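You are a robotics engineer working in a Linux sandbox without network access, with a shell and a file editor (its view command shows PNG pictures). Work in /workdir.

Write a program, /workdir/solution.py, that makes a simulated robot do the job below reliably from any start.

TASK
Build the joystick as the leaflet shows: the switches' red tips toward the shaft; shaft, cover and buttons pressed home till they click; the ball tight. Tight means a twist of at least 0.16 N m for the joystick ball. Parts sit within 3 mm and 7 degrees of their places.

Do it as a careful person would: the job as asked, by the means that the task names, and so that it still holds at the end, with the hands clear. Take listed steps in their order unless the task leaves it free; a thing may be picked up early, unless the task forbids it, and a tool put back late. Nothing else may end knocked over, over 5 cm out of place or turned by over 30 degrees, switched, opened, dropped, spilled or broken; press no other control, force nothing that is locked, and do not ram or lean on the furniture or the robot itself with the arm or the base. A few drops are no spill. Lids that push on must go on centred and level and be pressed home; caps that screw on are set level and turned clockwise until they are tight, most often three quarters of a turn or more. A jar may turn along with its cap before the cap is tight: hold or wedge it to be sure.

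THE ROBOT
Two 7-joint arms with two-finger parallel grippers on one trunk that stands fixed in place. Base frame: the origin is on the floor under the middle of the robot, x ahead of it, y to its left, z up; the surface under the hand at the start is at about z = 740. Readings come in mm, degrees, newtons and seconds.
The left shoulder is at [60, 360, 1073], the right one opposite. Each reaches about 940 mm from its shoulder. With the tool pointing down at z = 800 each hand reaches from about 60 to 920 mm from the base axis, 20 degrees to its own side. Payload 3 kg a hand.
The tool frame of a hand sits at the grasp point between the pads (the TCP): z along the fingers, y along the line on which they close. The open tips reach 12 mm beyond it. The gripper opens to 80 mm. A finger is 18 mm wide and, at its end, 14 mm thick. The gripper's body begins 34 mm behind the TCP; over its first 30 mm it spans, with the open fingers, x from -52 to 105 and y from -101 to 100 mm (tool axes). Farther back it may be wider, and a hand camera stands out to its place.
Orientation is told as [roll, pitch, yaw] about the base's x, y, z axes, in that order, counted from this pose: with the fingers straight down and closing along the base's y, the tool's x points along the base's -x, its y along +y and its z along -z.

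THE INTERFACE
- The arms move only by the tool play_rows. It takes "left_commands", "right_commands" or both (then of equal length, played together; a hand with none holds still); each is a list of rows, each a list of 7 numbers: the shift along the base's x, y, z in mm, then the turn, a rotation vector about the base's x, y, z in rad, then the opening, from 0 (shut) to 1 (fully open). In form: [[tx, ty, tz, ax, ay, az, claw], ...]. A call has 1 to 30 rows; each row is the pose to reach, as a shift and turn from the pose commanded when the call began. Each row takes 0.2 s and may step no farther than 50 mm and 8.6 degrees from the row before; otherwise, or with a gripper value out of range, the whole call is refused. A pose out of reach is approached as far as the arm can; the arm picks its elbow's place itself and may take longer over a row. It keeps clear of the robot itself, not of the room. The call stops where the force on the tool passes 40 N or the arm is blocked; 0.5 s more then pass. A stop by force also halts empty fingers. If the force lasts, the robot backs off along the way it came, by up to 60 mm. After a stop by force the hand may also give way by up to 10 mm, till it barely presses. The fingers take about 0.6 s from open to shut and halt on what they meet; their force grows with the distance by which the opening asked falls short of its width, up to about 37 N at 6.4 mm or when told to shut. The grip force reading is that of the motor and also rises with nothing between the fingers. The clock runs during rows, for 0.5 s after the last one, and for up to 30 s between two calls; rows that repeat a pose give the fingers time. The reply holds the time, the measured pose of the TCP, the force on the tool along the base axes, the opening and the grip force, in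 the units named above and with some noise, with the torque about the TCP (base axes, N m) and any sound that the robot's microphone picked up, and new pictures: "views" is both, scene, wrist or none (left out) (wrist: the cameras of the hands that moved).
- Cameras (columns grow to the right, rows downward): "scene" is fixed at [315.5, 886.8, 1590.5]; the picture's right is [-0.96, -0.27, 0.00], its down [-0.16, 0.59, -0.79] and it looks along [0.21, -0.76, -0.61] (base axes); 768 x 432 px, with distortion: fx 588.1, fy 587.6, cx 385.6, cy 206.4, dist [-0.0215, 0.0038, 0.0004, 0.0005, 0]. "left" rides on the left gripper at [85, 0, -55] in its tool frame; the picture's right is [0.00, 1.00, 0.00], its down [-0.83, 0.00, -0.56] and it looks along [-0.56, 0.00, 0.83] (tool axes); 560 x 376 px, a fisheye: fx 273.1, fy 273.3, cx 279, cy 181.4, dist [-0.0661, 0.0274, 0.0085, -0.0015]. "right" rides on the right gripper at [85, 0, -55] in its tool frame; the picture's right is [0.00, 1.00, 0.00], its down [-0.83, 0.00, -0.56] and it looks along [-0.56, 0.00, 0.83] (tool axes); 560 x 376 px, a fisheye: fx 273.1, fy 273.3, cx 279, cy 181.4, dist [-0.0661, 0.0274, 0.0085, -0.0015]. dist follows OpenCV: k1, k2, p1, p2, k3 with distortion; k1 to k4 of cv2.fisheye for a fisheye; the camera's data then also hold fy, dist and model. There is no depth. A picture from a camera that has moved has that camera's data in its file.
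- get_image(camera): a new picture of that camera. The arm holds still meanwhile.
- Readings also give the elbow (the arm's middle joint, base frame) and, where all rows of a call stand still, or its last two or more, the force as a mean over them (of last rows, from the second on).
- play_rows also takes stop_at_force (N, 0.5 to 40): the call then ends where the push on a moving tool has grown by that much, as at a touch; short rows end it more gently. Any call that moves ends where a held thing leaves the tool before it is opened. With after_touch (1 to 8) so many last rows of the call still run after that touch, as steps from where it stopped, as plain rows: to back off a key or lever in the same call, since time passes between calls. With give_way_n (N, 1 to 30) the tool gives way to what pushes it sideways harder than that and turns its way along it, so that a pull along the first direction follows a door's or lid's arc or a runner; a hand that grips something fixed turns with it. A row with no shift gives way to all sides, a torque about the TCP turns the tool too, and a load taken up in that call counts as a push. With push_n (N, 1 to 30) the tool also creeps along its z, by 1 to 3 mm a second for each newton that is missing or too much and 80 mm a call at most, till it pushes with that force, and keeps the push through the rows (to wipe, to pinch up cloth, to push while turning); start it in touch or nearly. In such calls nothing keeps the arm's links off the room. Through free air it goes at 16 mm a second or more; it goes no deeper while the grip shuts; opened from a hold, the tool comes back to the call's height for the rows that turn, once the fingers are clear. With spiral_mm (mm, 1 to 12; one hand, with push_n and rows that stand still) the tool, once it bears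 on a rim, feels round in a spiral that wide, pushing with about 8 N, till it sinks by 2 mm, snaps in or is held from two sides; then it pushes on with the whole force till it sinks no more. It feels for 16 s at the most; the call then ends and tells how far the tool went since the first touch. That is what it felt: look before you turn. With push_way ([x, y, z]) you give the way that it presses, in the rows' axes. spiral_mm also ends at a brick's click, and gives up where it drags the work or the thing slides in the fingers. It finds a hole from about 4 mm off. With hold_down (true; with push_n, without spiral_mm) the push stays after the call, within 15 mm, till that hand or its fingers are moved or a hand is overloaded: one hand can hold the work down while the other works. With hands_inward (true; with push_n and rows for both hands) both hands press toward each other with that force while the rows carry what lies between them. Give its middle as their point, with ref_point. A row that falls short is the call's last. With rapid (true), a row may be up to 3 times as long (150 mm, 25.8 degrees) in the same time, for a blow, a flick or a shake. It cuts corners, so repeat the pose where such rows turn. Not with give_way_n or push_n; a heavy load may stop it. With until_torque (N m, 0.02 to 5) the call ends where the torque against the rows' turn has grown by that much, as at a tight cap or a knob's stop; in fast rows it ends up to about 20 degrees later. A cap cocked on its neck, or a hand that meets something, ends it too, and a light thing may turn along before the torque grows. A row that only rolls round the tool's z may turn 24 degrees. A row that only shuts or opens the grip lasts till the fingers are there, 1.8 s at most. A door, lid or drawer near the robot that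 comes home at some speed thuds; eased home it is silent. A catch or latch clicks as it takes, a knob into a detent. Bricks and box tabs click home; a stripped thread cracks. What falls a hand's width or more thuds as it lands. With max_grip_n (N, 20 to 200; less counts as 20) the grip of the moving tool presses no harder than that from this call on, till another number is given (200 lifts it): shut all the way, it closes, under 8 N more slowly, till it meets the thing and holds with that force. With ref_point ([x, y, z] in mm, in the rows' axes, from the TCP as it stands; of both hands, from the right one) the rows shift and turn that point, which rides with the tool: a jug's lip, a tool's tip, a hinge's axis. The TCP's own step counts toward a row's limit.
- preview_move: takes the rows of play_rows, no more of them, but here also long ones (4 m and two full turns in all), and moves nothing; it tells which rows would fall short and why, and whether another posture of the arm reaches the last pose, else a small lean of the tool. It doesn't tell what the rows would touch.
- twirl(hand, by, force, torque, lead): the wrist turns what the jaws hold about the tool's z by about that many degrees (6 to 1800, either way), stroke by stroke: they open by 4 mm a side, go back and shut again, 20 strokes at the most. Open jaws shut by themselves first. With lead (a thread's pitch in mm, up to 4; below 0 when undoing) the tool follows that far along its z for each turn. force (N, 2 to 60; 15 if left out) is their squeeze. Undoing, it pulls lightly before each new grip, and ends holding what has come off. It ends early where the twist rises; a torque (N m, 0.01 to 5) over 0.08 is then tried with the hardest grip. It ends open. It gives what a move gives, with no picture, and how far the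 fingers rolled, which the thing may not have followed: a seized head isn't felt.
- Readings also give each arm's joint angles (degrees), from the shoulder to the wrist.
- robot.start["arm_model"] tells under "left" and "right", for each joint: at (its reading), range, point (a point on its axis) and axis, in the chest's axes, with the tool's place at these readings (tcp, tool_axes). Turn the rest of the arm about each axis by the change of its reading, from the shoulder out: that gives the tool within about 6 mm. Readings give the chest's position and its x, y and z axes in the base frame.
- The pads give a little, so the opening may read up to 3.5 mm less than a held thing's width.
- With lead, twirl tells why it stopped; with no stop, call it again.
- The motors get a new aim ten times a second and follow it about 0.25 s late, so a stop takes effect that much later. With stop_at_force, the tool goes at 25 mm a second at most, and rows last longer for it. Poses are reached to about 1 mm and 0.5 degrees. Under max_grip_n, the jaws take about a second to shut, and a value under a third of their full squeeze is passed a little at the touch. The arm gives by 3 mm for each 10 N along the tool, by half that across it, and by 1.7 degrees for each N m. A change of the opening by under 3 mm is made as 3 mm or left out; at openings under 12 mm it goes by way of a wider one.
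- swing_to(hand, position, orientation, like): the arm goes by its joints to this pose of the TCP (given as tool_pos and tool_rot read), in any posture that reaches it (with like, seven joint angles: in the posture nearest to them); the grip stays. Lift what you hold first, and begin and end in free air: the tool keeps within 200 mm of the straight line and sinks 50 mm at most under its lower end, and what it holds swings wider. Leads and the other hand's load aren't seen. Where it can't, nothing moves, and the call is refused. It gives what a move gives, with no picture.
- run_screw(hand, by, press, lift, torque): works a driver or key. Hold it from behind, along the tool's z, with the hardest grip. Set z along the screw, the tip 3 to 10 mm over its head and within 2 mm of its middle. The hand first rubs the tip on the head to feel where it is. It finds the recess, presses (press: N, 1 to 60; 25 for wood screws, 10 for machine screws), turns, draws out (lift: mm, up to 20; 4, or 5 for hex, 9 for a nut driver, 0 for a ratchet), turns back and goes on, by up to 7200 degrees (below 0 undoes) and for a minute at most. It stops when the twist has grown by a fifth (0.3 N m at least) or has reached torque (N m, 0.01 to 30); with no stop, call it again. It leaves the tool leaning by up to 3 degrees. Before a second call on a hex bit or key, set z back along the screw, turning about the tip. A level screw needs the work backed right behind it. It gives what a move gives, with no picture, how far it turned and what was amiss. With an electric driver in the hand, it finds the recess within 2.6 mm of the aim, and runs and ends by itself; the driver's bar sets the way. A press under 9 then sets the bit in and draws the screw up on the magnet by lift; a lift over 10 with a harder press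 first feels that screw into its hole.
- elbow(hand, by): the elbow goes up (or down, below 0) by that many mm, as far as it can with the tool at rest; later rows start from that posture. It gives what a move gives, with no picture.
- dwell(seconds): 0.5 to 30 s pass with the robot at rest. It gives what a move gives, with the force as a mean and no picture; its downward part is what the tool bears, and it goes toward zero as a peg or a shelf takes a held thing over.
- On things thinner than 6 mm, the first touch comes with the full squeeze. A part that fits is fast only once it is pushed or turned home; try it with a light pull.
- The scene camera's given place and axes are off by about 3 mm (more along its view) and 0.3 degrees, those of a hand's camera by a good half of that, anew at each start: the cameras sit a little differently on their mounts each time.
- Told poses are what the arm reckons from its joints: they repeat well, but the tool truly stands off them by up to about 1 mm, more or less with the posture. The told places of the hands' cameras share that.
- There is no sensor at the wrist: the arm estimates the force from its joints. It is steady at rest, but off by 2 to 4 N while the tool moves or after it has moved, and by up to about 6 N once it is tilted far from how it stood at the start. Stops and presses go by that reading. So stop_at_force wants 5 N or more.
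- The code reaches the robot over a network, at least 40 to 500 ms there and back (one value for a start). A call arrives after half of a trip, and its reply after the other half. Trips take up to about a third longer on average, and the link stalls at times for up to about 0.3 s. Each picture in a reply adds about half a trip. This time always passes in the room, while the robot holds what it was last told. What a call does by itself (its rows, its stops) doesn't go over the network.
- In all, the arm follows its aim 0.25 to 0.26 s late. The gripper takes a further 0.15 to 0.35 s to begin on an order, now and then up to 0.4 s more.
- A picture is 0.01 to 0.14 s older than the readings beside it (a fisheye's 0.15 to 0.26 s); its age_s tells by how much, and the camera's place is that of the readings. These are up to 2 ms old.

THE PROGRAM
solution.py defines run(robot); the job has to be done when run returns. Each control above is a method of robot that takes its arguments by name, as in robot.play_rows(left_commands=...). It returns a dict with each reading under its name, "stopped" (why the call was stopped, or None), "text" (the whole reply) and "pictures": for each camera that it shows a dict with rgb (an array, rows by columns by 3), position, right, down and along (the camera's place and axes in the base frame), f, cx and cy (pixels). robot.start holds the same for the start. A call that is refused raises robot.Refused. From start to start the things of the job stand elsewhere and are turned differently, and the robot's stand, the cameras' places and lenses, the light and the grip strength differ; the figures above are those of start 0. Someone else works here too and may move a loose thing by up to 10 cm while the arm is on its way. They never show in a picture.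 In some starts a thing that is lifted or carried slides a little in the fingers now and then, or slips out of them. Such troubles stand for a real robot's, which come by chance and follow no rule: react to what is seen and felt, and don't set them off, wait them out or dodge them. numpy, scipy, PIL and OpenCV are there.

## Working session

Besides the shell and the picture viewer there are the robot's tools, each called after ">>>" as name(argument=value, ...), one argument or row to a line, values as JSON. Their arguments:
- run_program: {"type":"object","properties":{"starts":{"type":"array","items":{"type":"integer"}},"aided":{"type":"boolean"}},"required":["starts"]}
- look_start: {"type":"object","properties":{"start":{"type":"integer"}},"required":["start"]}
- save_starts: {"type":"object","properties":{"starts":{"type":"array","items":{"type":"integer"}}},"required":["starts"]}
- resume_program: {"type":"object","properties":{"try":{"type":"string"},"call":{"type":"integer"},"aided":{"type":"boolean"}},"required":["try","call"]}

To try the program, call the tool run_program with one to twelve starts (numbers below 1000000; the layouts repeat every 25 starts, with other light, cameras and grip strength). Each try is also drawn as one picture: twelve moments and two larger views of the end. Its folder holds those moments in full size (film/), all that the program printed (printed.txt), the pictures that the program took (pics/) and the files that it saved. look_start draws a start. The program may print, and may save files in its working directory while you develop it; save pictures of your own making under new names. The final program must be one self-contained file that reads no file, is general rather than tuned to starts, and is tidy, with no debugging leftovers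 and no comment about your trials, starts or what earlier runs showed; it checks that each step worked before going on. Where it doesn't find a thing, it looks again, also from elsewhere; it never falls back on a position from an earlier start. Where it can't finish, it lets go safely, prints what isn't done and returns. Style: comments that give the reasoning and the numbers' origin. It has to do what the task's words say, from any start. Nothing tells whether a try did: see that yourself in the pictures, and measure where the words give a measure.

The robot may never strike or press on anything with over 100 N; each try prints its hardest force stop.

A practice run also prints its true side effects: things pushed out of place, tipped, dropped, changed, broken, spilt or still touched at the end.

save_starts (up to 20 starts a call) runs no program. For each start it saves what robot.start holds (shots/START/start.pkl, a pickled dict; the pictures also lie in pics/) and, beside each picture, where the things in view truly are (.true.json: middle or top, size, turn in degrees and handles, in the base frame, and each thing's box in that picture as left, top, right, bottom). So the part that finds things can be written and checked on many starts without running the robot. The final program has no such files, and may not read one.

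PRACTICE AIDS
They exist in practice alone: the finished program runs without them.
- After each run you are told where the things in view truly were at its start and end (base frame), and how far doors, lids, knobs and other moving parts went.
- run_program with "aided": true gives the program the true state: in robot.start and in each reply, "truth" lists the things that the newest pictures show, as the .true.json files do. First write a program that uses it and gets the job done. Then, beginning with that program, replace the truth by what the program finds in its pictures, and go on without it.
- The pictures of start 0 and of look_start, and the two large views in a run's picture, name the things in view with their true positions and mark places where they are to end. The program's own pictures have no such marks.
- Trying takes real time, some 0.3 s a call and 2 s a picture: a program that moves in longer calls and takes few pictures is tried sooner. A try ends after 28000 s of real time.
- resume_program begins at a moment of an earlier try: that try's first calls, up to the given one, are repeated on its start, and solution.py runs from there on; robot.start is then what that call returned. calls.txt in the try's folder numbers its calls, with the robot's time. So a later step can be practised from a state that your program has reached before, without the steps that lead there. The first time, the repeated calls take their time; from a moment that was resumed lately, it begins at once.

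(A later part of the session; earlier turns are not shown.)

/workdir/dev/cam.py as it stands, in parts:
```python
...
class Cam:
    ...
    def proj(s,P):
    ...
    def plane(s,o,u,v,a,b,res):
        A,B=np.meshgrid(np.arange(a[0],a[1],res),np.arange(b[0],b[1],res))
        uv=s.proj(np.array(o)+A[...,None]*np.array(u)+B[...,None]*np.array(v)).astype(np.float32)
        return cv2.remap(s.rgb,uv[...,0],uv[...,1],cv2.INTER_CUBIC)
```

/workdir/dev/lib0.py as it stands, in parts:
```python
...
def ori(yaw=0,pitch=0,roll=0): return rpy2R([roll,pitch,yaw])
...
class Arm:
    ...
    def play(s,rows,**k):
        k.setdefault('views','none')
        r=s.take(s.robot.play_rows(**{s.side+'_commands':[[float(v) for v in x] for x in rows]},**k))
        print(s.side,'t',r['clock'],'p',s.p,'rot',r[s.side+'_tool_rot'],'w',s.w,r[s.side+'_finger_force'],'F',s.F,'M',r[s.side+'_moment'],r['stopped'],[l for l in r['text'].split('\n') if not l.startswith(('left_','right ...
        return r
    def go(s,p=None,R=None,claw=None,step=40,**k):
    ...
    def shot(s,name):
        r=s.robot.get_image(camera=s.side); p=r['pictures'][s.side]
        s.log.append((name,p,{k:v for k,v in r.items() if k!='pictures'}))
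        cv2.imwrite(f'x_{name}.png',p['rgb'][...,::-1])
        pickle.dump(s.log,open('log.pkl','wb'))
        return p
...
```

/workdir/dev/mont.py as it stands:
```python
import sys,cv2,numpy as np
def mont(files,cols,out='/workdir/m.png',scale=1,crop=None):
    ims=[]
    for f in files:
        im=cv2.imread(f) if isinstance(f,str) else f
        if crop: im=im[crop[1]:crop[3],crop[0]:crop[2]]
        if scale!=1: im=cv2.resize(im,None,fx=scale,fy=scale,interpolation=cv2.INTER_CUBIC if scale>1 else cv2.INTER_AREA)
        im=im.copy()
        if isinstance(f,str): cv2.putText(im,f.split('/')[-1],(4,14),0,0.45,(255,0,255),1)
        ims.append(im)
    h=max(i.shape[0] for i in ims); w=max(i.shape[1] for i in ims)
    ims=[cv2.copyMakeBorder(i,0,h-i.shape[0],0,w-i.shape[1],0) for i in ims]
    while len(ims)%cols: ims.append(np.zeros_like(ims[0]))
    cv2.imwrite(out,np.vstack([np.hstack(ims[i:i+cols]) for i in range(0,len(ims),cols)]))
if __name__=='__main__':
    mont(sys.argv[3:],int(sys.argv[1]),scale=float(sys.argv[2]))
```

View /workdir/m.png

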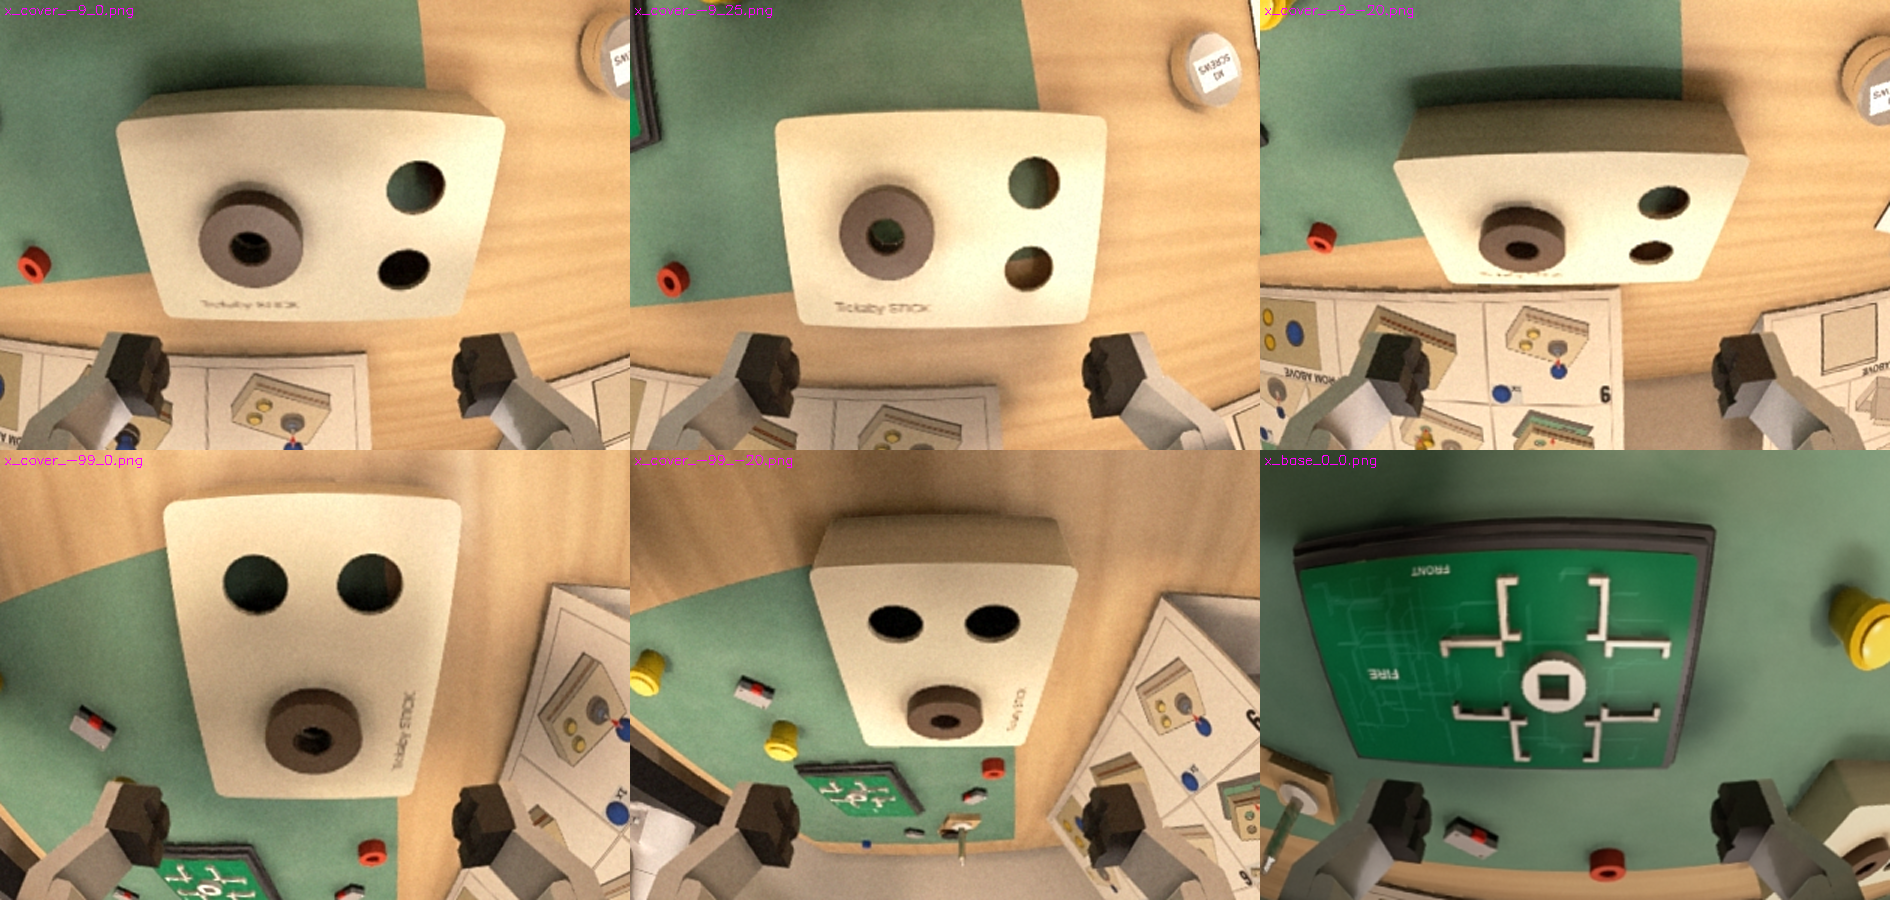

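View /workdir/m2.png

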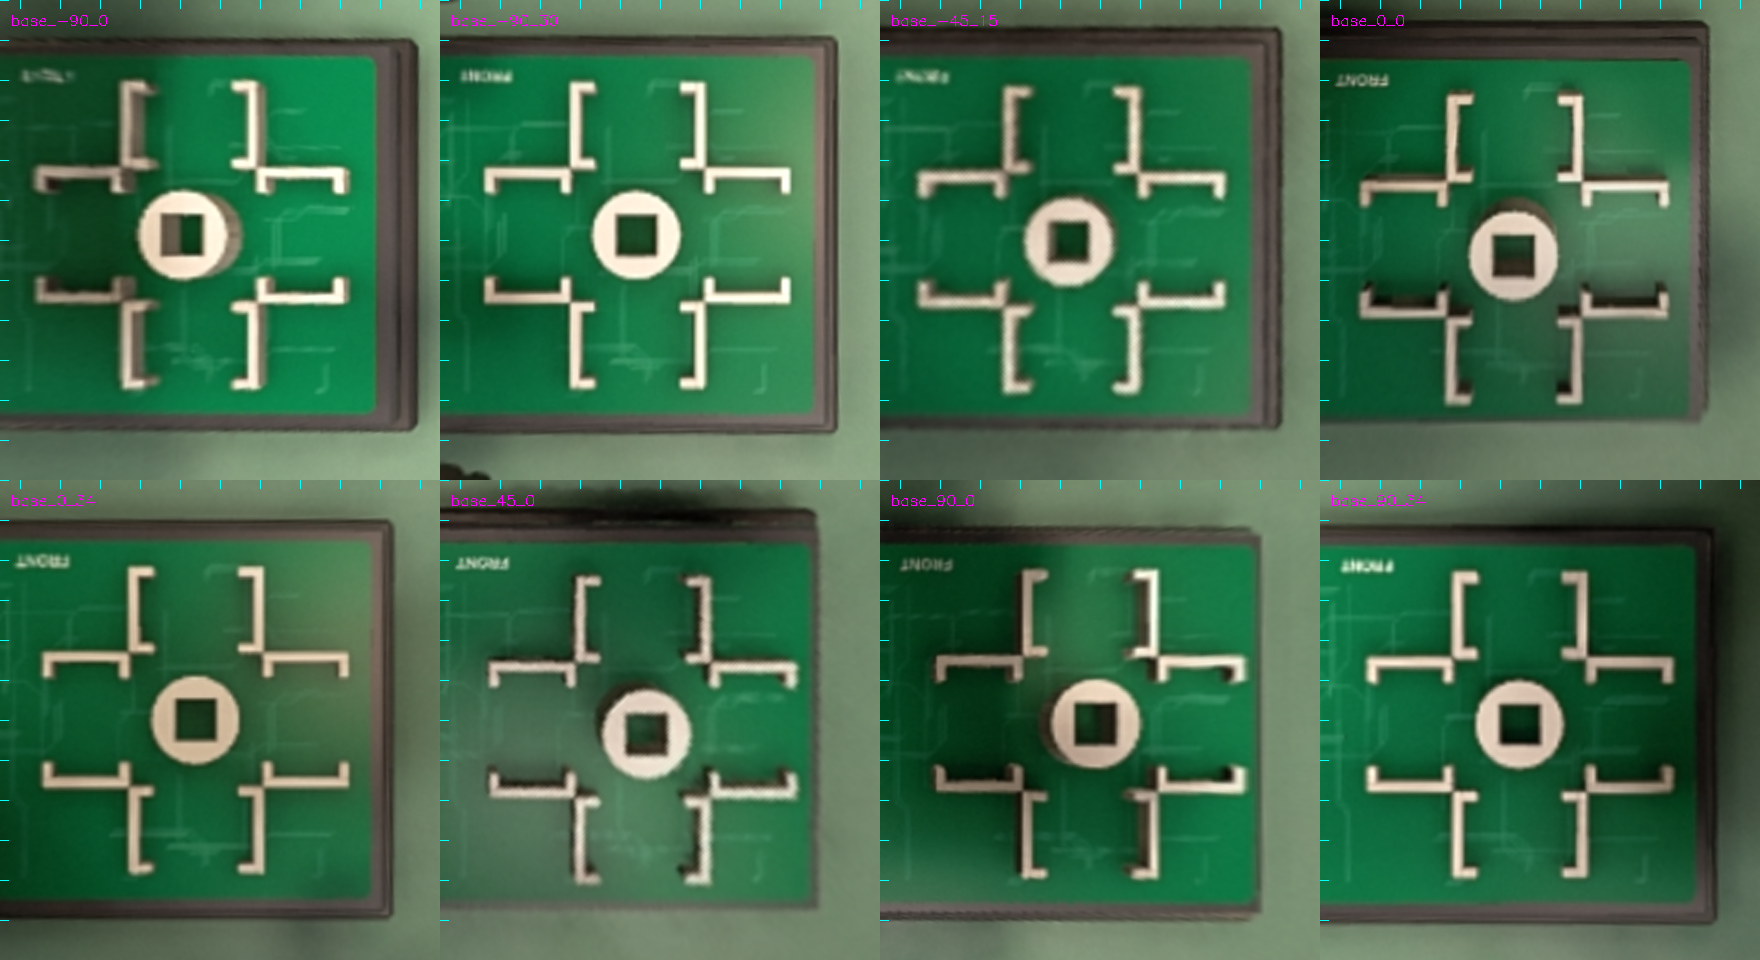

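```bash
cd /workdir; cat > dev/meas.py <<'E'
import sys; sys.path.insert(0,'/workdir/dev')
from cam import *
from mont import mont
import pickle
from scipy.optimize import least_squares
from scipy.ndimage import map_coordinates, gaussian_filter1d
def rz(a):
    a=np.radians(a); return np.array([[np.cos(a),-np.sin(a),0],[np.sin(a),np.cos(a),0],[0,0,1]])
def seg(a,b,n,k=None,trim=0.8):
    a=np.array(a,float);b=np.array(b,float); L=np.linalg.norm(b-a); k=k or 8
    t=np.linspace(trim/L,1-trim/L,k)[:,None]
    return a+(b-a)*t, np.tile((b-a)/L,(k,1)), np.tile(np.array(n,float),(k,1))
def circ(c,r,k=48,sg=1):
    a=np.linspace(0,2*np.pi,k,endpoint=False); n=np.c_[np.cos(a),np.sin(a),0*a]
    return np.array(c)+r*n,np.c_[-np.sin(a),np.cos(a),0*a],n*sg
def cat(l): return [np.vstack(x) for x in zip(*l)]
def find(cam,P,T,N,w,chan=None):
    uv=cam.proj(P); t=cam.proj(P+0.1*T)-uv; t/=np.linalg.norm(t,axis=1)[:,None]; n=np.c_[t[:,1],-t[:,0]]
    n*=np.sign(np.sum(n*(cam.proj(P+0.1*N)-uv),1))[:,None]
    s=np.arange(-w-2,w+2.01,0.25); q=uv[:,None]+s[None,:,None]*n[:,None]
    im=cam.rgb.astype(np.float32)
    pr=sum(cv2.remap(im,(q+o*t[:,None])[...,0].astype(np.float32),(q+o*t[:,None])[...,1].astype(np.float32),cv2.INTER_CUBIC) for o in(-.7,0,.7))/3
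    d=gaussian_filter1d(pr,2,axis=1,order=1)*4
    g=np.linalg.norm(d,axis=2) if chan is None else -(d@np.array(chan))
    i=np.argmax(g[:,8:-8],1)+8; k=np.arange(len(i)); a,b,c=g[k,i-1],g[k,i],g[k,i+1]
    ok=(b>=a)&(b>=c)&(b>4); off=s[i]+0.125*(a-c)/np.minimum(a-2*b+c,-1e-6)
    return uv+np.clip(off,-w,w)[:,None]*n,n,ok*np.minimum(b/15,1)
def solve(views,model,x0,free,ws=(4,3,2,1.5,1.5),corr=None,prior=None,chan=None,show=None,sc=4,crop=None):
    x=dict(x0)
    def cam(p,x): return Cam(p,np.array([x.get('c%d'%i,0)*(1 if i<3 else np.pi/180) for i in range(6)]))
    for w in ws:
        obs=[]
        for p in views:
            c=cam(p,x); P,T,N,vis=model(x,c); q,n,wt=find(c,P,T,N,w,chan); obs.append((q,n,wt*vis))
        def res(v):
            y={**x,**dict(zip(free,v))}; r=[]
            for p,(q,n,wt) in zip(views,obs):
                c=cam(p,y); r.append((np.sum((c.proj(model(y,c)[0])-q)*n,1)+y.get('bias',0))*wt)
            r.append([(y[k]-x0[k])/s for k,s in (prior or {}).items()])
            return np.concatenate(r)
        o=least_squares(res,[x[k] for k in free],loss='soft_l1',f_scale=0.3,diff_step=None); x.update(zip(free,o.x))
    print(' '.join(f'{k}={x[k]:.2f}' for k in free),'medres %.2f'%np.median(np.abs(o.fun[o.fun!=0])))
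    if show:
        ims=[]
        for p in views:
            c=cam(p,x); P,T,N,vis=model(x,c); uv=c.proj(P[vis>0]); lo=np.maximum(uv.min(0)-10,0).astype(int); hi=(uv.max(0)+10).astype(int)
            im=cv2.resize(p['rgb'][lo[1]:hi[1],lo[0]:hi[0],::-1],None,fx=sc,fy=sc,interpolation=cv2.INTER_CUBIC)
            for u in uv: cv2.circle(im,tuple(np.round((u-lo+0.5)*sc-0.5).astype(int).tolist()),1,(255,255,0),-1)
            ims.append(im)
        show.extend(ims)
    return x
def basemodel(x,c):
    l=[]; zb=x['zb']; R=rz(x['yaw']); o=np.array([x['x'],x['y'],0])
    for k in range(4):
        for sg in(1,-1):
            Q=rz(90*k)@np.diag([1,sg,1]); r0,r1,h,t=x['r0'],x['r1'],x['h'],x['t']
            for P,T,N in [seg([r0,h,zb],[r1,h,zb],[0,-1,0]),seg([r0,h+t,zb],[r1+t,h+t,zb],[0,1,0]),seg([r1+t,x['e'],zb],[r1+t,h+t,zb],[1,0,0],3),seg([r1,x['e'],zb],[r1,h,zb],[-1,0,0],2,1.2),seg([r0,x['e'],zb],[r0,h,zb],[1,0,0],2,1.2),seg([r0-t,x['e'],zb],[r0-t,h,zb],[-1,0,0],2,1)]:
                l.append((P@Q.T,T@Q.T,N@Q.T))
        Q=rz(90*k); s=x['sq']; P,T,N=seg([s,-s,x['zt']],[s,s,x['zt']],[-1,0,0]); l.append((P@Q.T,T@Q.T,N@Q.T))
    l.append(circ([0,0,x['zt']],x['rb']))
    P,T,N=cat(l); P=P@R.T+o;T=T@R.T;N=N@R.T
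    v=c.pos-P; v/=np.linalg.norm(v,axis=1)[:,None]
    return P,T,N,np.where(np.sum(v*N,1)<0.1,1,0.3)
if __name__=='__main__':
    log=pickle.load(open('runs/005_start0/log.pkl','rb')); V=[p for n,p,r in log if n.startswith('base')]
    x0=dict(x=630,y=-105,yaw=0,zb=757,zt=760,r0=19,r1=36,h=14.5,t=2.2,e=10.5,sq=5.3,rb=11,bias=0,**{'c%d'%i:0 for i in range(6)})
    sh=[np.zeros((2,2,3),np.uint8)]
    x=solve(V,basemodel,x0,['x','y','yaw','zb','zt','c0','c1','c2'],ws=(6,5,4,3),chan=[1,0,0])
    x=solve(V,basemodel,x,[k for k in x0 if k!='bias'],ws=(3,2,2,1.5),chan=[1,0,0],show=sh,sc=2.5)
    for p in V: solve([p],basemodel,x,['x','y','yaw','zb','zt'],ws=(2,1.5),chan=[1,0,0])
    pickle.dump(x,open('dev/cal0.pkl','wb'))
    mont(sh[1:9],4)
E
python3 dev/meas.py
```

```text
x=629.79 y=-105.23 yaw=-0.06 zb=759.66 zt=761.50 c0=1.18 c1=-0.11 c2=-3.32 medres 0.19
x=629.80 y=-105.18 yaw=-0.09 zb=759.42 zt=761.71 r0=18.91 r1=35.38 h=14.25 t=2.48 e=6.97 sq=5.05 rb=10.68 c0=0.57 c1=0.42 c2=-1.65 c3=0.18 c4=0.22 c5=0.06 medres 0.13
x=629.80 y=-105.29 yaw=-0.05 zb=759.26 zt=761.62 medres 0.10
x=629.87 y=-105.35 yaw=0.02 zb=759.23 zt=761.96 medres 0.11
x=629.82 y=-105.27 yaw=-0.14 zb=759.43 zt=761.82 medres 0.07
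x=629.83 y=-105.30 yaw=-0.08 zb=759.36 zt=761.65 medres 0.09
x=629.68 y=-104.84 yaw=-0.05 zb=759.41 zt=761.90 medres 0.09
x=629.67 y=-105.31 yaw=-0.16 zb=759.47 zt=761.63 medres 0.06
x=629.70 y=-105.03 yaw=-0.11 zb=759.57 zt=761.67 medres 0.11
x=629.85 y=-105.24 yaw=-0.15 zb=759.18 zt=761.16 medres 0.13
x=630.03 y=-105.21 yaw=-0.05 zb=759.67 zt=761.94 medres 0.10
x=629.92 y=-105.13 yaw=-0.10 zb=759.52 zt=761.85 medres 0.08
x=629.72 y=-105.13 yaw=-0.17 zb=759.31 zt=762.56 medres 0.11
```

View /workdir/m.png

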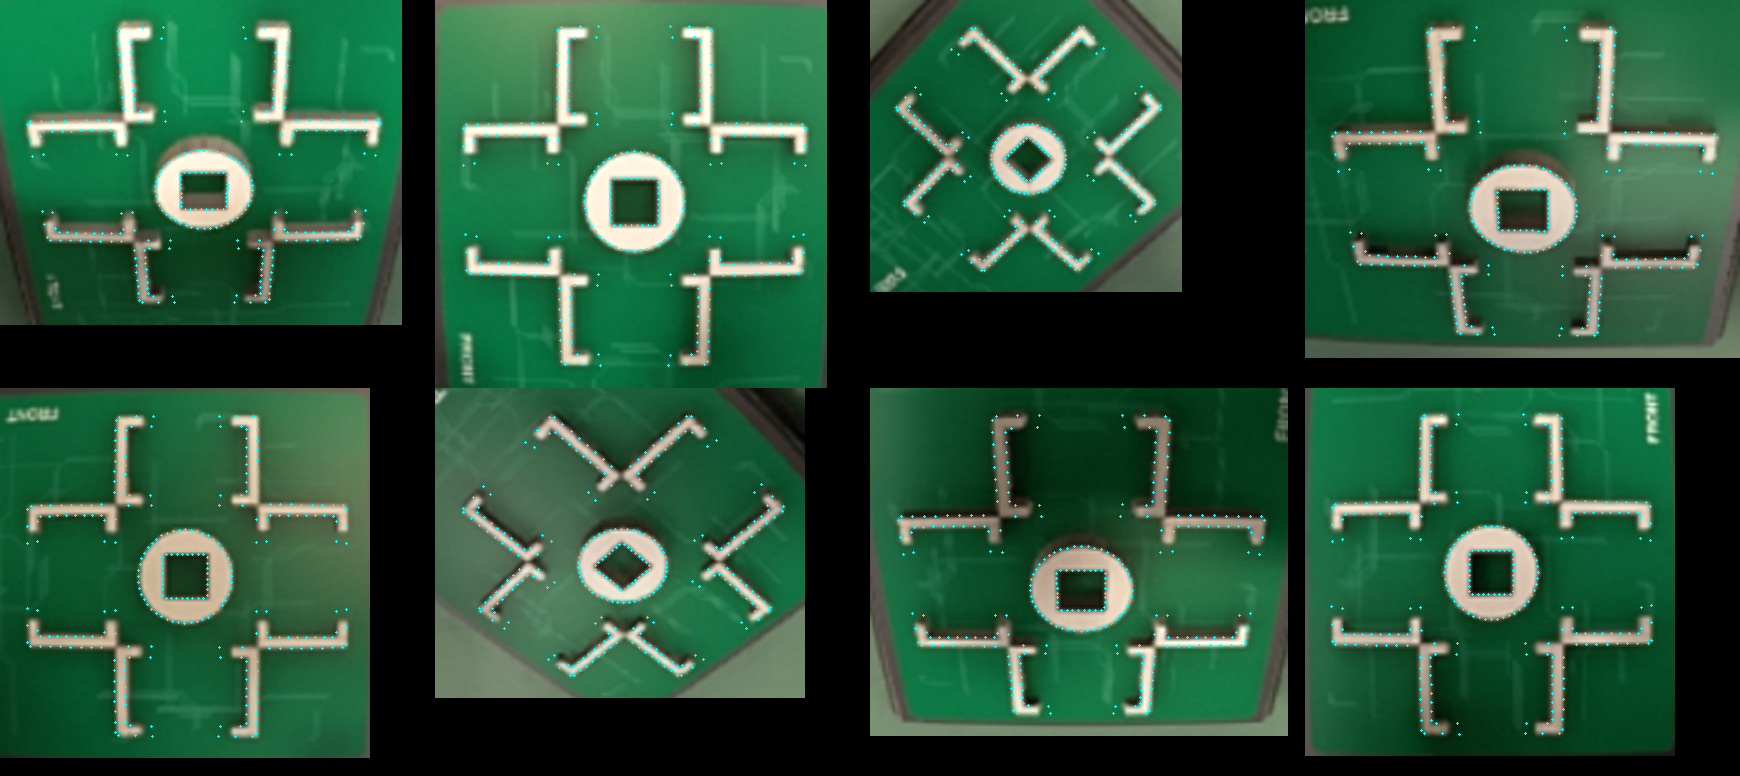

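```bash
cd /workdir; cat > dev/meas2.py <<'E'
from meas import *
log=pickle.load(open('runs/005_start0/log.pkl','rb'))
cal=pickle.load(open('dev/cal0.pkl','rb')); C={k:v for k,v in cal.items() if k[0]=='c'}
def V(s): return [p for n,p,r in log if n.startswith(s)]
def rect(a,b,z,o=(0,0),k=10,trim=1.5):
    o=np.array([*o,0]); return [seg(o+[a,-b,z],o+[a,b,z],[1,0,0],k,trim),seg(o+[-a,-b,z],o+[-a,b,z],[-1,0,0],k,trim),seg(o+[-a,b,z],o+[a,b,z],[0,1,0],k,trim),seg(o+[-a,-b,z],o+[a,-b,z],[0,-1,0],k,trim)]
def mk(fn):
    def m(x,c):
        R=rz(x.get('yaw',0)); o=np.array([x['x'],x['y'],0]); l=fn(x,(c.pos-o)@R)
        P,T,N=cat([e[:3] for e in l]); kind=np.concatenate([[e[3] if len(e)>3 else 0]*len(e[0]) for e in l])
        P=P@R.T+o;T=T@R.T;N=N@R.T; v=c.pos-P; v/=np.linalg.norm(v,axis=1)[:,None]; d=np.sum(v*N,1)
        return P,T,N,np.where(kind==0,1,np.where(kind>0,d>0.2,d<0.0))*1.0
    return m
def front(l): return [(*e,1) for e in l]
def back(l): return [(*e,-1) for e in l]
def sides(e,r0,z0,r1,z1):
    d=np.hypot(e[0],e[1]); a=np.arctan2(e[1],e[0]); l=[]
    for s in(1,-1):
        b=a+s*np.arccos(min(1,r0/d)); n=np.array([np.cos(b),np.sin(b),0]); l.append(seg(n*r0+[0,0,z0],n*r1+[0,0,z1],n))
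    return l
sh=[np.zeros((2,2,3),np.uint8)]
if __name__=='__main__':
  print('pcb'); solve(V('base'),mk(lambda x,e:rect(x['a'],x['b'],x['z'],trim=6)),dict(x=630,y=-130,yaw=0,a=45,b=68,z=754,**C),['x','y','yaw','a','b','z'],show=sh,sc=1.2); del sh[2:]
  print('switch'); solve(V('sw'),mk(lambda x,e:rect(x['a'],x['b'],x['z'])+front(rect(x['a'],x['b'],x['zm']))+front(rect(x['a'],x['b'],x['z0']))),dict(x=498,y=-168,yaw=-47,a=14,b=8,z=751,zm=746,z0=740,**C),['x','y','yaw','a','b','z','zm','z0'],show=sh,ws=(4,3,3,2,2,1.5))
  for n,x,y,r,ri,z in [('sleeve',535,-407,7.5,5,752.5),('bush',774,-78,10,5,754)]:
    print(n); solve(V(n),mk(lambda x,e:[circ([0,0,x['z']],x['r']),circ([0,0,x['z']],x['ri'],24)]+front([circ([0,0,x['z0']],x['r'])])),dict(x=x,y=y,r=r,ri=ri,z=z,z0=740,**C),['x','y','r','ri','z','z0'],show=sh)
  print('washer'); solve(V('washer'),mk(lambda x,e:back([circ([0,0,x['z']],x['r'])])+front([circ([0,0,x['z0']],x['r'])])+front([circ([0,0,x['z']],x['ri'],24)])+back([circ([0,0,x['z0']],x['ri'],24)])),dict(x=702,y=-324,r=17.5,ri=5,z=754,z0=751,**C),['x','y','r','ri','z','z0'],show=sh)
  print('shaft'); solve(V('shaft'),mk(lambda x,e:[circ([0,0,x['z']],x['r'])]+sides(e,x['rs'],770,x['rs'],795)+rect(x['a'],x['a'],x['zb'],trim=5)),dict(x=721,y=-264,yaw=-108,r=14,z=754,rs=4.5,a=22,zb=751,**C),['x','y','yaw','r','z','rs','a','zb'],show=sh,sc=2.5)
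  print('button'); solve(V('button'),mk(lambda x,e:[circ([0,0,x['z']],x['r'])]+sides(e,x['rs'],742,x['rs'],750)+front([circ([0,0,740],x['r0'])])),dict(x=605,y=16,r=14.5,z=764,rs=11.5,r0=11,**C),['x','y','r','z','rs','r0'],show=sh)
  mont(sh[1:],7)
E
python3 dev/meas2.py
```

```text
pcb
x=629.68 y=-130.39 yaw=-0.06 a=45.25 b=69.40 z=755.70 medres 0.22
switch
x=497.11 y=-168.51 yaw=-46.75 a=14.00 b=7.85 z=751.66 zm=746.32 z0=741.32 medres 0.20
sleeve
x=535.37 y=-408.08 r=6.51 ri=6.32 z=752.88 z0=738.36 medres 0.47
bush
x=773.24 y=-77.21 r=10.82 ri=4.81 z=754.54 z0=741.56 medres 0.20
washer
x=701.63 y=-323.80 r=19.02 ri=5.06 z=754.04 z0=752.30 medres 0.13
shaft
x=721.44 y=-263.94 yaw=-108.51 r=14.00 z=754.43 rs=4.45 a=22.20 zb=750.51 medres 0.20
button
x=604.92 y=16.21 r=14.59 z=764.39 rs=11.63 r0=11.19 medres 0.37
```

View /workdir/m.png

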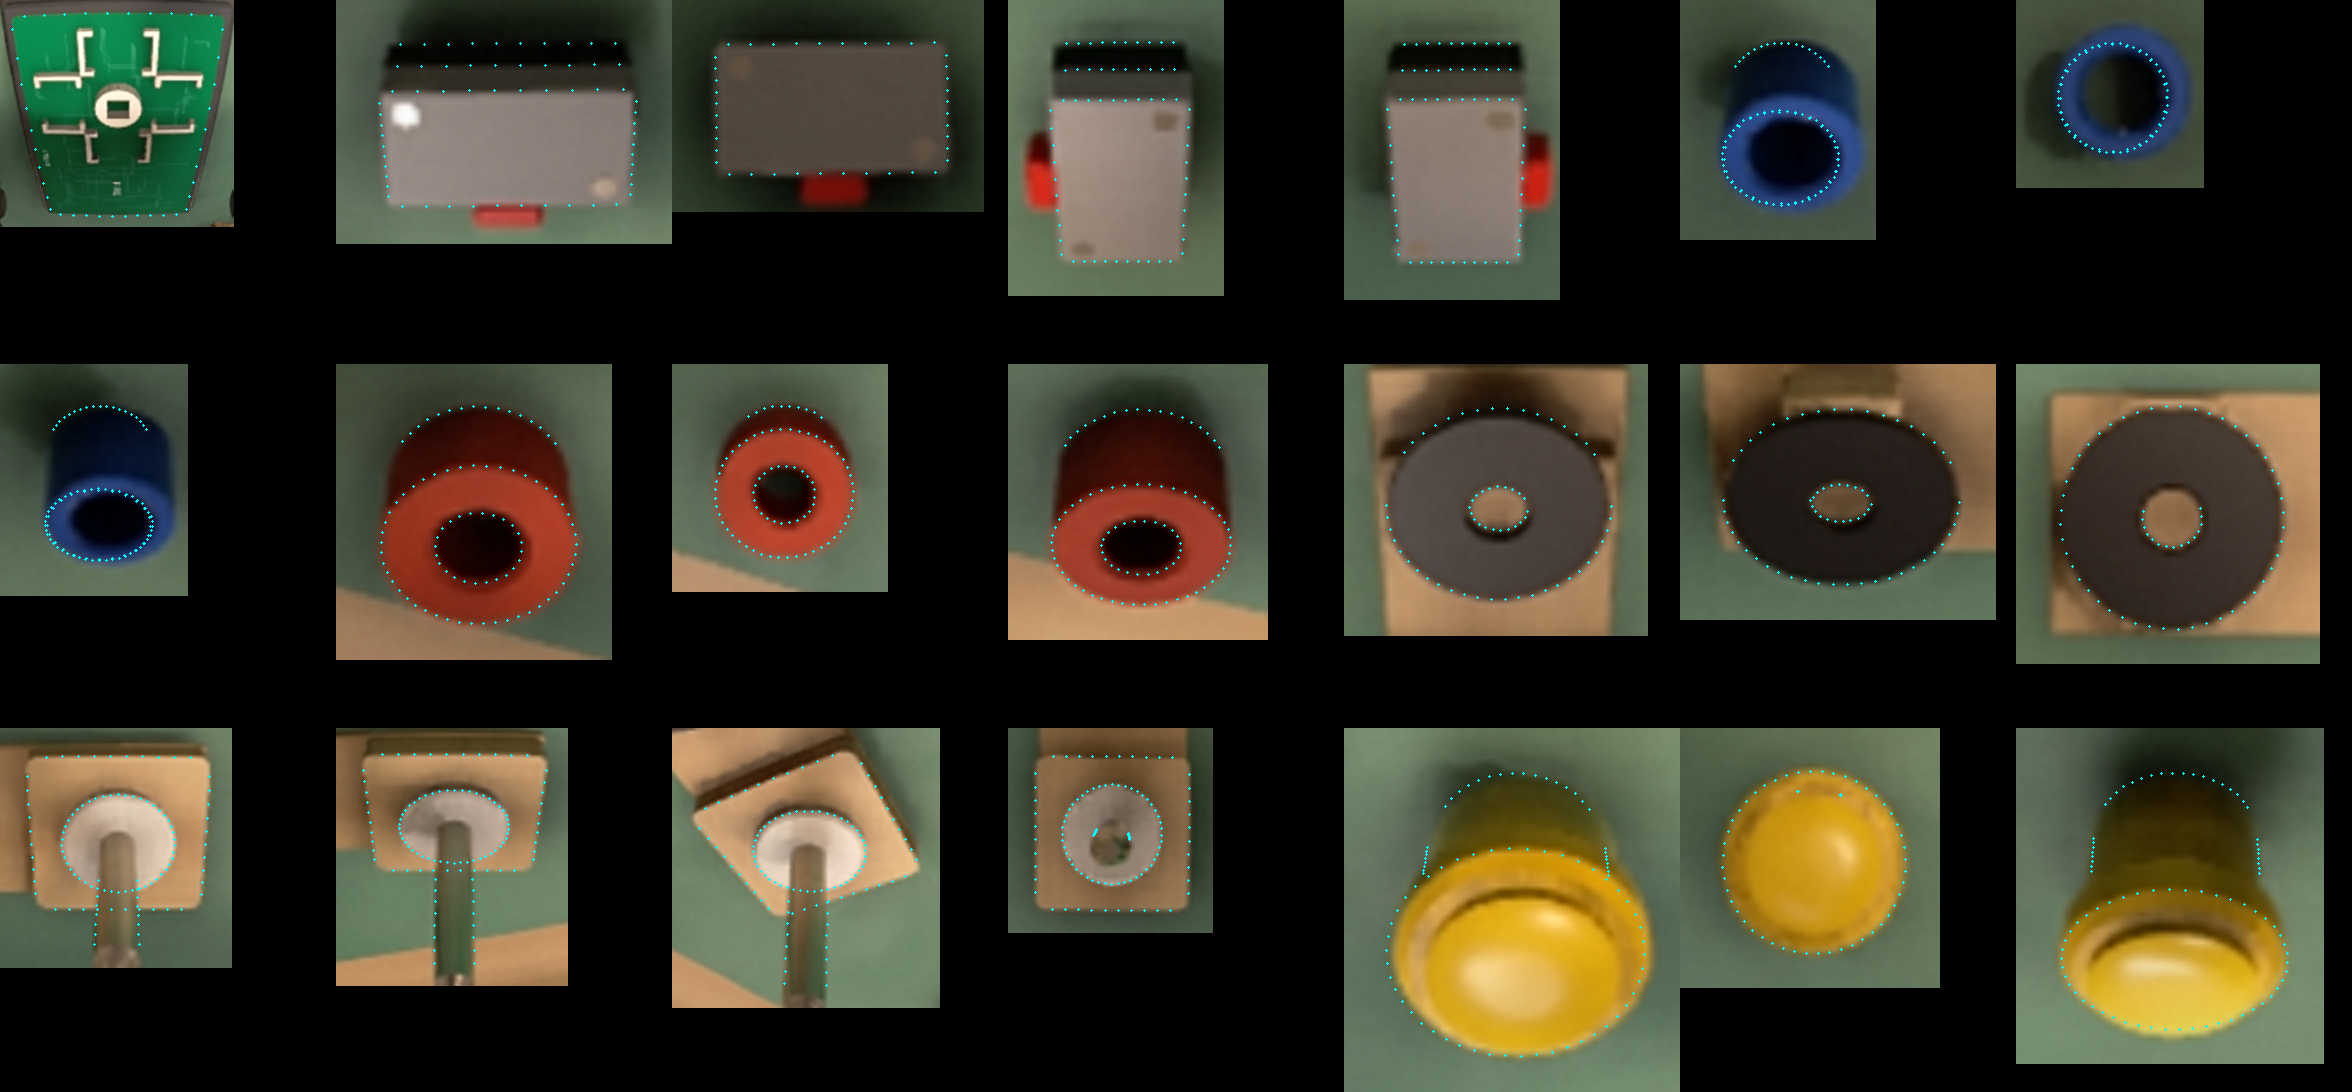

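```bash
cd /workdir; cat > dev/meas3.py <<'E'
from meas2 import *
Z={'c%d'%i:0 for i in range(6)}
pr={'c0':2,'c1':2,'c2':2,'c3':.2,'c4':.2,'c5':.2}
fn=mk(lambda x,e:rect(x['a'],x['b'],x['z'],trim=6)+[circ([x['cx'],0,x['zc']],x['rc']),circ([x['cx'],0,x['zc']],x['ri'],24),circ([x['hx'],x['hy'],x['z']],x['rh']),circ([x['hx'],-x['hy'],x['z']],x['rh'])]+front([circ([x['cx'],0,x['z']],x['rc'])]))
x=dict(x=757,y=111,yaw=81,a=76,b=53,z=774,cx=-25,zc=787,rc=20,ri=7,hx=45,hy=22,rh=12,**Z)
x=solve(V('cover'),fn,x,['x','y','yaw','z','zc','hx','hy','c0','c1','c2'],ws=(8,6,5,4),prior=pr)
x=solve(V('cover'),fn,x,[k for k in x],ws=(4,3,2,2,1.5),prior=pr,show=sh,sc=1.5)
solve(V('sleeve'),mk(lambda x,e:[circ([0,0,x['z']],x['r']),circ([0,0,x['z']],x['ri'],24)]),dict(x=535,y=-406.6,r=7.7,ri=5,z=752.9,**C),['x','y','r','ri','z'],ws=(2,1.5,1.5))
cc=np.array([C['c%d'%i]*(1 if i<3 else np.pi/180) for i in range(6)])
def side(p,o,zr,w=20):
    c=Cam(p,cc); d=np.array([*o,0])-c.pos; u=np.array([d[1],-d[0],0]); u/=np.linalg.norm(u)
    im=c.plane([*o,zr[1]],u,[0,0,-1],(-w,w),(0,zr[1]-zr[0]),0.125)[...,::-1].copy()
    for z in range(zr[0],zr[1],5): cv2.line(im,(0,(zr[1]-z)*8),(20,(zr[1]-z)*8),(255,255,0)); cv2.putText(im,str(z),(20,(zr[1]-z)*8+4),0,0.4,(255,255,0))
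    return im
mont(sh[1:4],3,out='m2.png')
mont([side(V('shaft_-18_-20')[0],(721.44,-263.94),(745,820)),side(V('shaft_72_-20')[0],(721.44,-263.94),(745,820)),side(V('button_20_-15')[0],(604.9,16.2),(725,785)),side(V('base_0_0')[0],(721.44,-263.94),(735,820)),side(V('base_180_0')[0],(604.9,16.2),(725,785))],5)
mont([cv2.imread('m2.png'),cv2.imread('m.png')],1)
E
python3 dev/meas3.py
```

```text
x=757.65 y=111.55 yaw=81.32 z=776.60 zc=787.28 hx=41.39 hy=20.92 c0=1.23 c1=-0.37 c2=1.13 medres 0.32
x=757.56 y=111.10 yaw=81.26 a=76.25 b=53.18 z=776.62 cx=-24.06 zc=787.33 rc=20.76 ri=8.24 hx=42.09 hy=21.04 rh=12.03 c0=1.21 c1=-0.48 c2=0.26 c3=0.00 c4=0.00 c5=0.15 medres 0.16
x=534.78 y=-406.63 r=7.88 ri=5.14 z=752.96 medres 0.34
```

View /workdir/m.png

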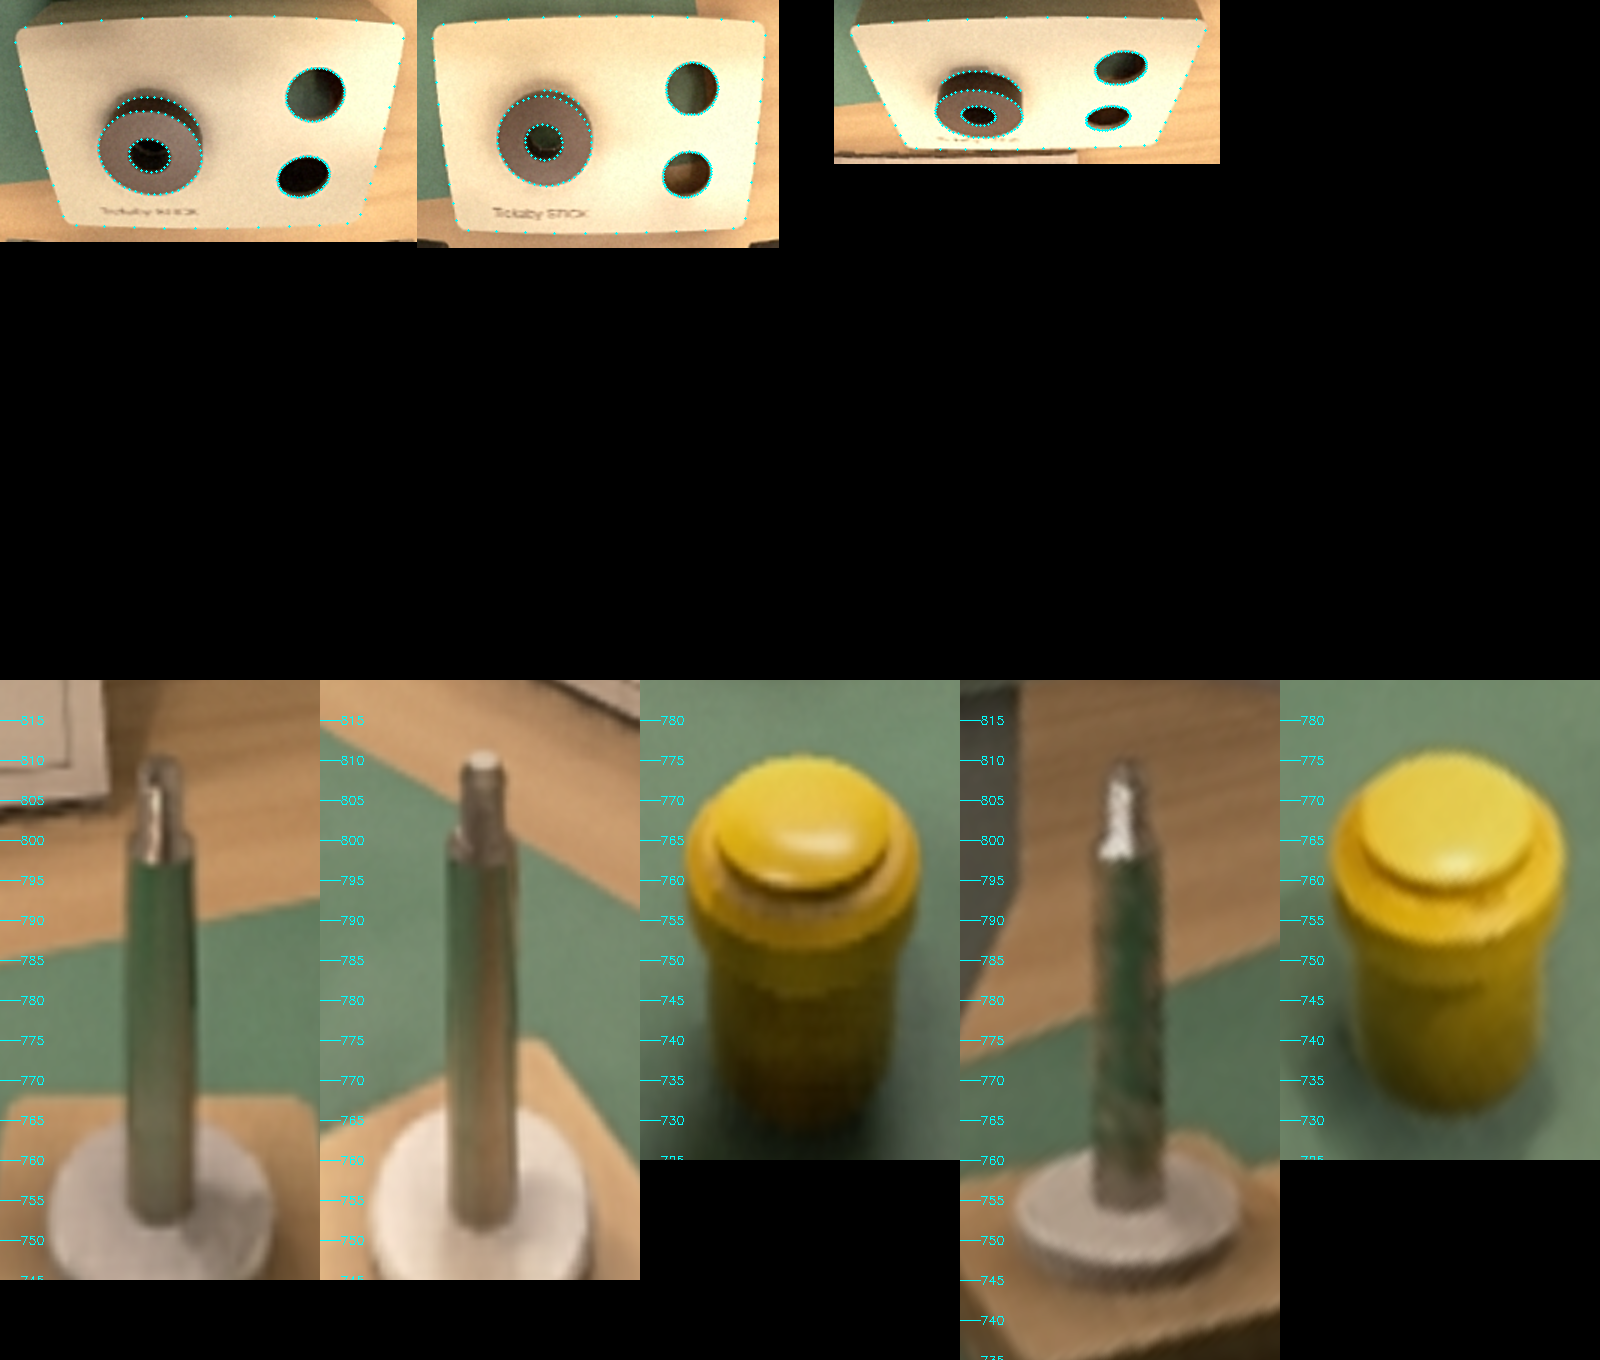

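```bash
cd /workdir; cat >> dev/lib0.py <<'E'
    def exact(s,p,R=None,n=4,tol=0.15,**k):
        R=s.R if R is None else R
        for i in range(n):
            s.go(p,R,**k)
            if np.linalg.norm(s.p-p)<tol and np.degrees(np.linalg.norm(Rot.from_matrix(R@s.R.T).as_rotvec()))<0.2: break
    def grip(s,claw,**k):
        s.claw=claw; return s.play([[0,0,0,0,0,0,claw]]*3,**k)
    def up(s,z): return s.go([s.p[0],s.p[1],z])
import builtins
_f=open('log.txt','w')
def print(*a): builtins.print(*[[x for x in v if 'joints allow' not in x] if isinstance(v,list) and v and isinstance(v[0],str) else v for v in a],file=_f,flush=True)
E
cat dev/lib0.py > solution.py; cat >> solution.py <<'E'
def run(robot):
    log=[]; L=Arm(robot,'left',log); A=Arm(robot,'right',log)
    L.go([450,330,1050])
    S=np.array([629.8,-105.2])
    R=ori(43.25); A.go([497.1,-168.5,830],R,claw=0.55)
    A.exact([497.1,-168.5,775],R); A.shot('sw_pre')
    A.exact([497.1,-168.5,757.5],R); A.shot('sw_at')
    print('grip'); A.grip(0); A.shot('sw_grip')
    A.up(790); A.shot('sw_lift')
    R=ori(0); P=S+[-27.15,0]
    A.go([*P,790],R); A.exact([*P,780],R); A.shot('sw_over')
    print('down'); A.go([*P,770],R,stop_at_force=8,step=2); A.shot('sw_down'); A.grip(0.45); A.up(810); A.shot('sw_done')
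    A.up(860); R=ori(-18.5); P=[721.44,-263.94]
    A.go([*P,860],R,claw=0.4); A.exact([*P,820],R); A.shot('sh_pre'); A.exact([*P,790],R); A.shot('sh_at'); A.grip(0); A.shot('sh_grip'); A.up(840); A.shot('sh_lift')
    R=ori(0); A.go([*S,840],R); A.exact([*S,810],R); A.shot('sh_over')
    print('down'); A.go([*S,795],R,stop_at_force=8,step=2); A.shot('sh_down')
    A.play([[0,0,0,0,0,0,0]]*10,push_n=25); A.shot('sh_pushed')
    A.grip(0.4); A.up(860); A.shot('sh_done')
    R=ori(10); P=[773.6,-77.6]
    A.go([*P,860],R,claw=0.5); A.exact([*P,780],R); A.shot('bu_pre'); A.exact([*P,758],R); A.shot('bu_at'); A.grip(0); A.shot('bu_grip'); A.up(850); A.shot('bu_lift')
    R=ori(0); A.go([*S,850],R); A.exact([*S,840],R); A.shot('bu_over')
    print('down'); A.go([*S,778],R,stop_at_force=8,step=3); A.shot('bu_down')
    A.grip(0.4); A.up(860); A.shot('bu_done')
E
```

```text
(no output)
```

>>> run_program(
  starts=[0],
  aided=true,
)

```text
start 0: the program ran to its end; ended at 82 s after 82 calls; force stops 0; side effects: none; picture: runs/006_start0/film.png
truly, at the start (base frame, mm): micro switch middle [641.0, -324.0, 745.0], turned 133.0 degrees; micro switch middle [498.0, -168.0, 745.0], turned -47.0 degrees; micro switch middle [612.0, 77.0, 745.0], turned -50.0 degrees; micro switch middle [747.0, -156.0, 745.0], turned 49.0 degrees; centring bush middle [774.0, -78.0, 747.0], turned -137.0 degrees; dust washer middle [702.0, -324.0, 752.0], turned -108.0 degrees; shaft sleeve middle [535.0, -407.0, 746.0], turned 177.0 degrees; joystick shaft middle [721.0, -264.0, 777.0], turned -108.0 degrees; joystick cover middle [757.0, 111.0, 763.0], turned 81.0 degrees; fire button middle [605.0, 16.0, 754.0], turned -77.0 degrees; fire button middle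 [536.0, 125.0, 754.0], turned 123.0 degrees; joystick ball middle [562.0, 214.0, 756.0], turned 61.0 degrees; blue adapter middle [600.0, 275.0, 748.0], turned -98.0 degrees; parts block middle [712.0, -294.0, 745.0], turned -108.0 degrees; screw tin middle [695.0, 275.0, 750.0], turned -70.0 degrees; joystick base middle [630.0, -130.0, 750.0], turned -90.0 degrees
truly, at the end (base frame, mm): micro switch middle [641.0, -324.0, 745.0], turned 133.0 degrees; micro switch middle [605.0, -106.0, 760.0], turned -90.0 degrees; micro switch middle [612.0, 77.0, 745.0], turned -50.0 degrees; micro switch middle [747.0, -156.0, 745.0], turned 49.0 degrees; centring bush middle [630.0, -105.0, 773.0], turned -122.0 degrees; dust washer middle [701.0, -324.0, 752.0], turned -108.0 degrees; shaft sleeve middle [535.0, -407.0, 746.0], turned 177.0 degrees; joystick shaft middle [630.0, -106.0, 788.0], turned -90.0 degrees; joystick cover middle [757.0, 111.0, 763.0], turned 81.0 degrees; fire button middle [605.0, 16.0, 754.0], turned -77.0 degrees; fire button middle [536.0, 125.0, 754.0], turned 123.0 degrees; joystick ball middle [562.0, 214.0, 756.0], turned 61.0 degrees; joystick base middle [630.0, -130.0, 750.0], turned -90.0 degrees; parts block middle [711.0, -294.0, 745.0], turned -108.0 degrees; white kit box right front ear middle [510.0, 352.0, 741.0], turned to -0.0 degrees (shut 90.0, open 0.0); leaflet middle [956.0, -91.0, 873.0], turned -96.0 degrees
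truly, parts that move: white kit box right front ear turns from 90 (shut) to 0 (open) degrees: -0 at the start, -0 to -0 on the way, -0 at the end; white kit box inner wall turns from 90 (shut) to 0 (open) degrees: 0 at the start, 0 to 0 on the way, 0 at the end; white kit box wall top turns from 90 (shut) to 0 (open) degrees: -0 at the start, -0 to -0 on the way, -0 at the end; white kit box front wall turns from 90 (shut) to 0 (open) degrees: -0 at the start, -0 to -0 on the way, -0 at the end
```

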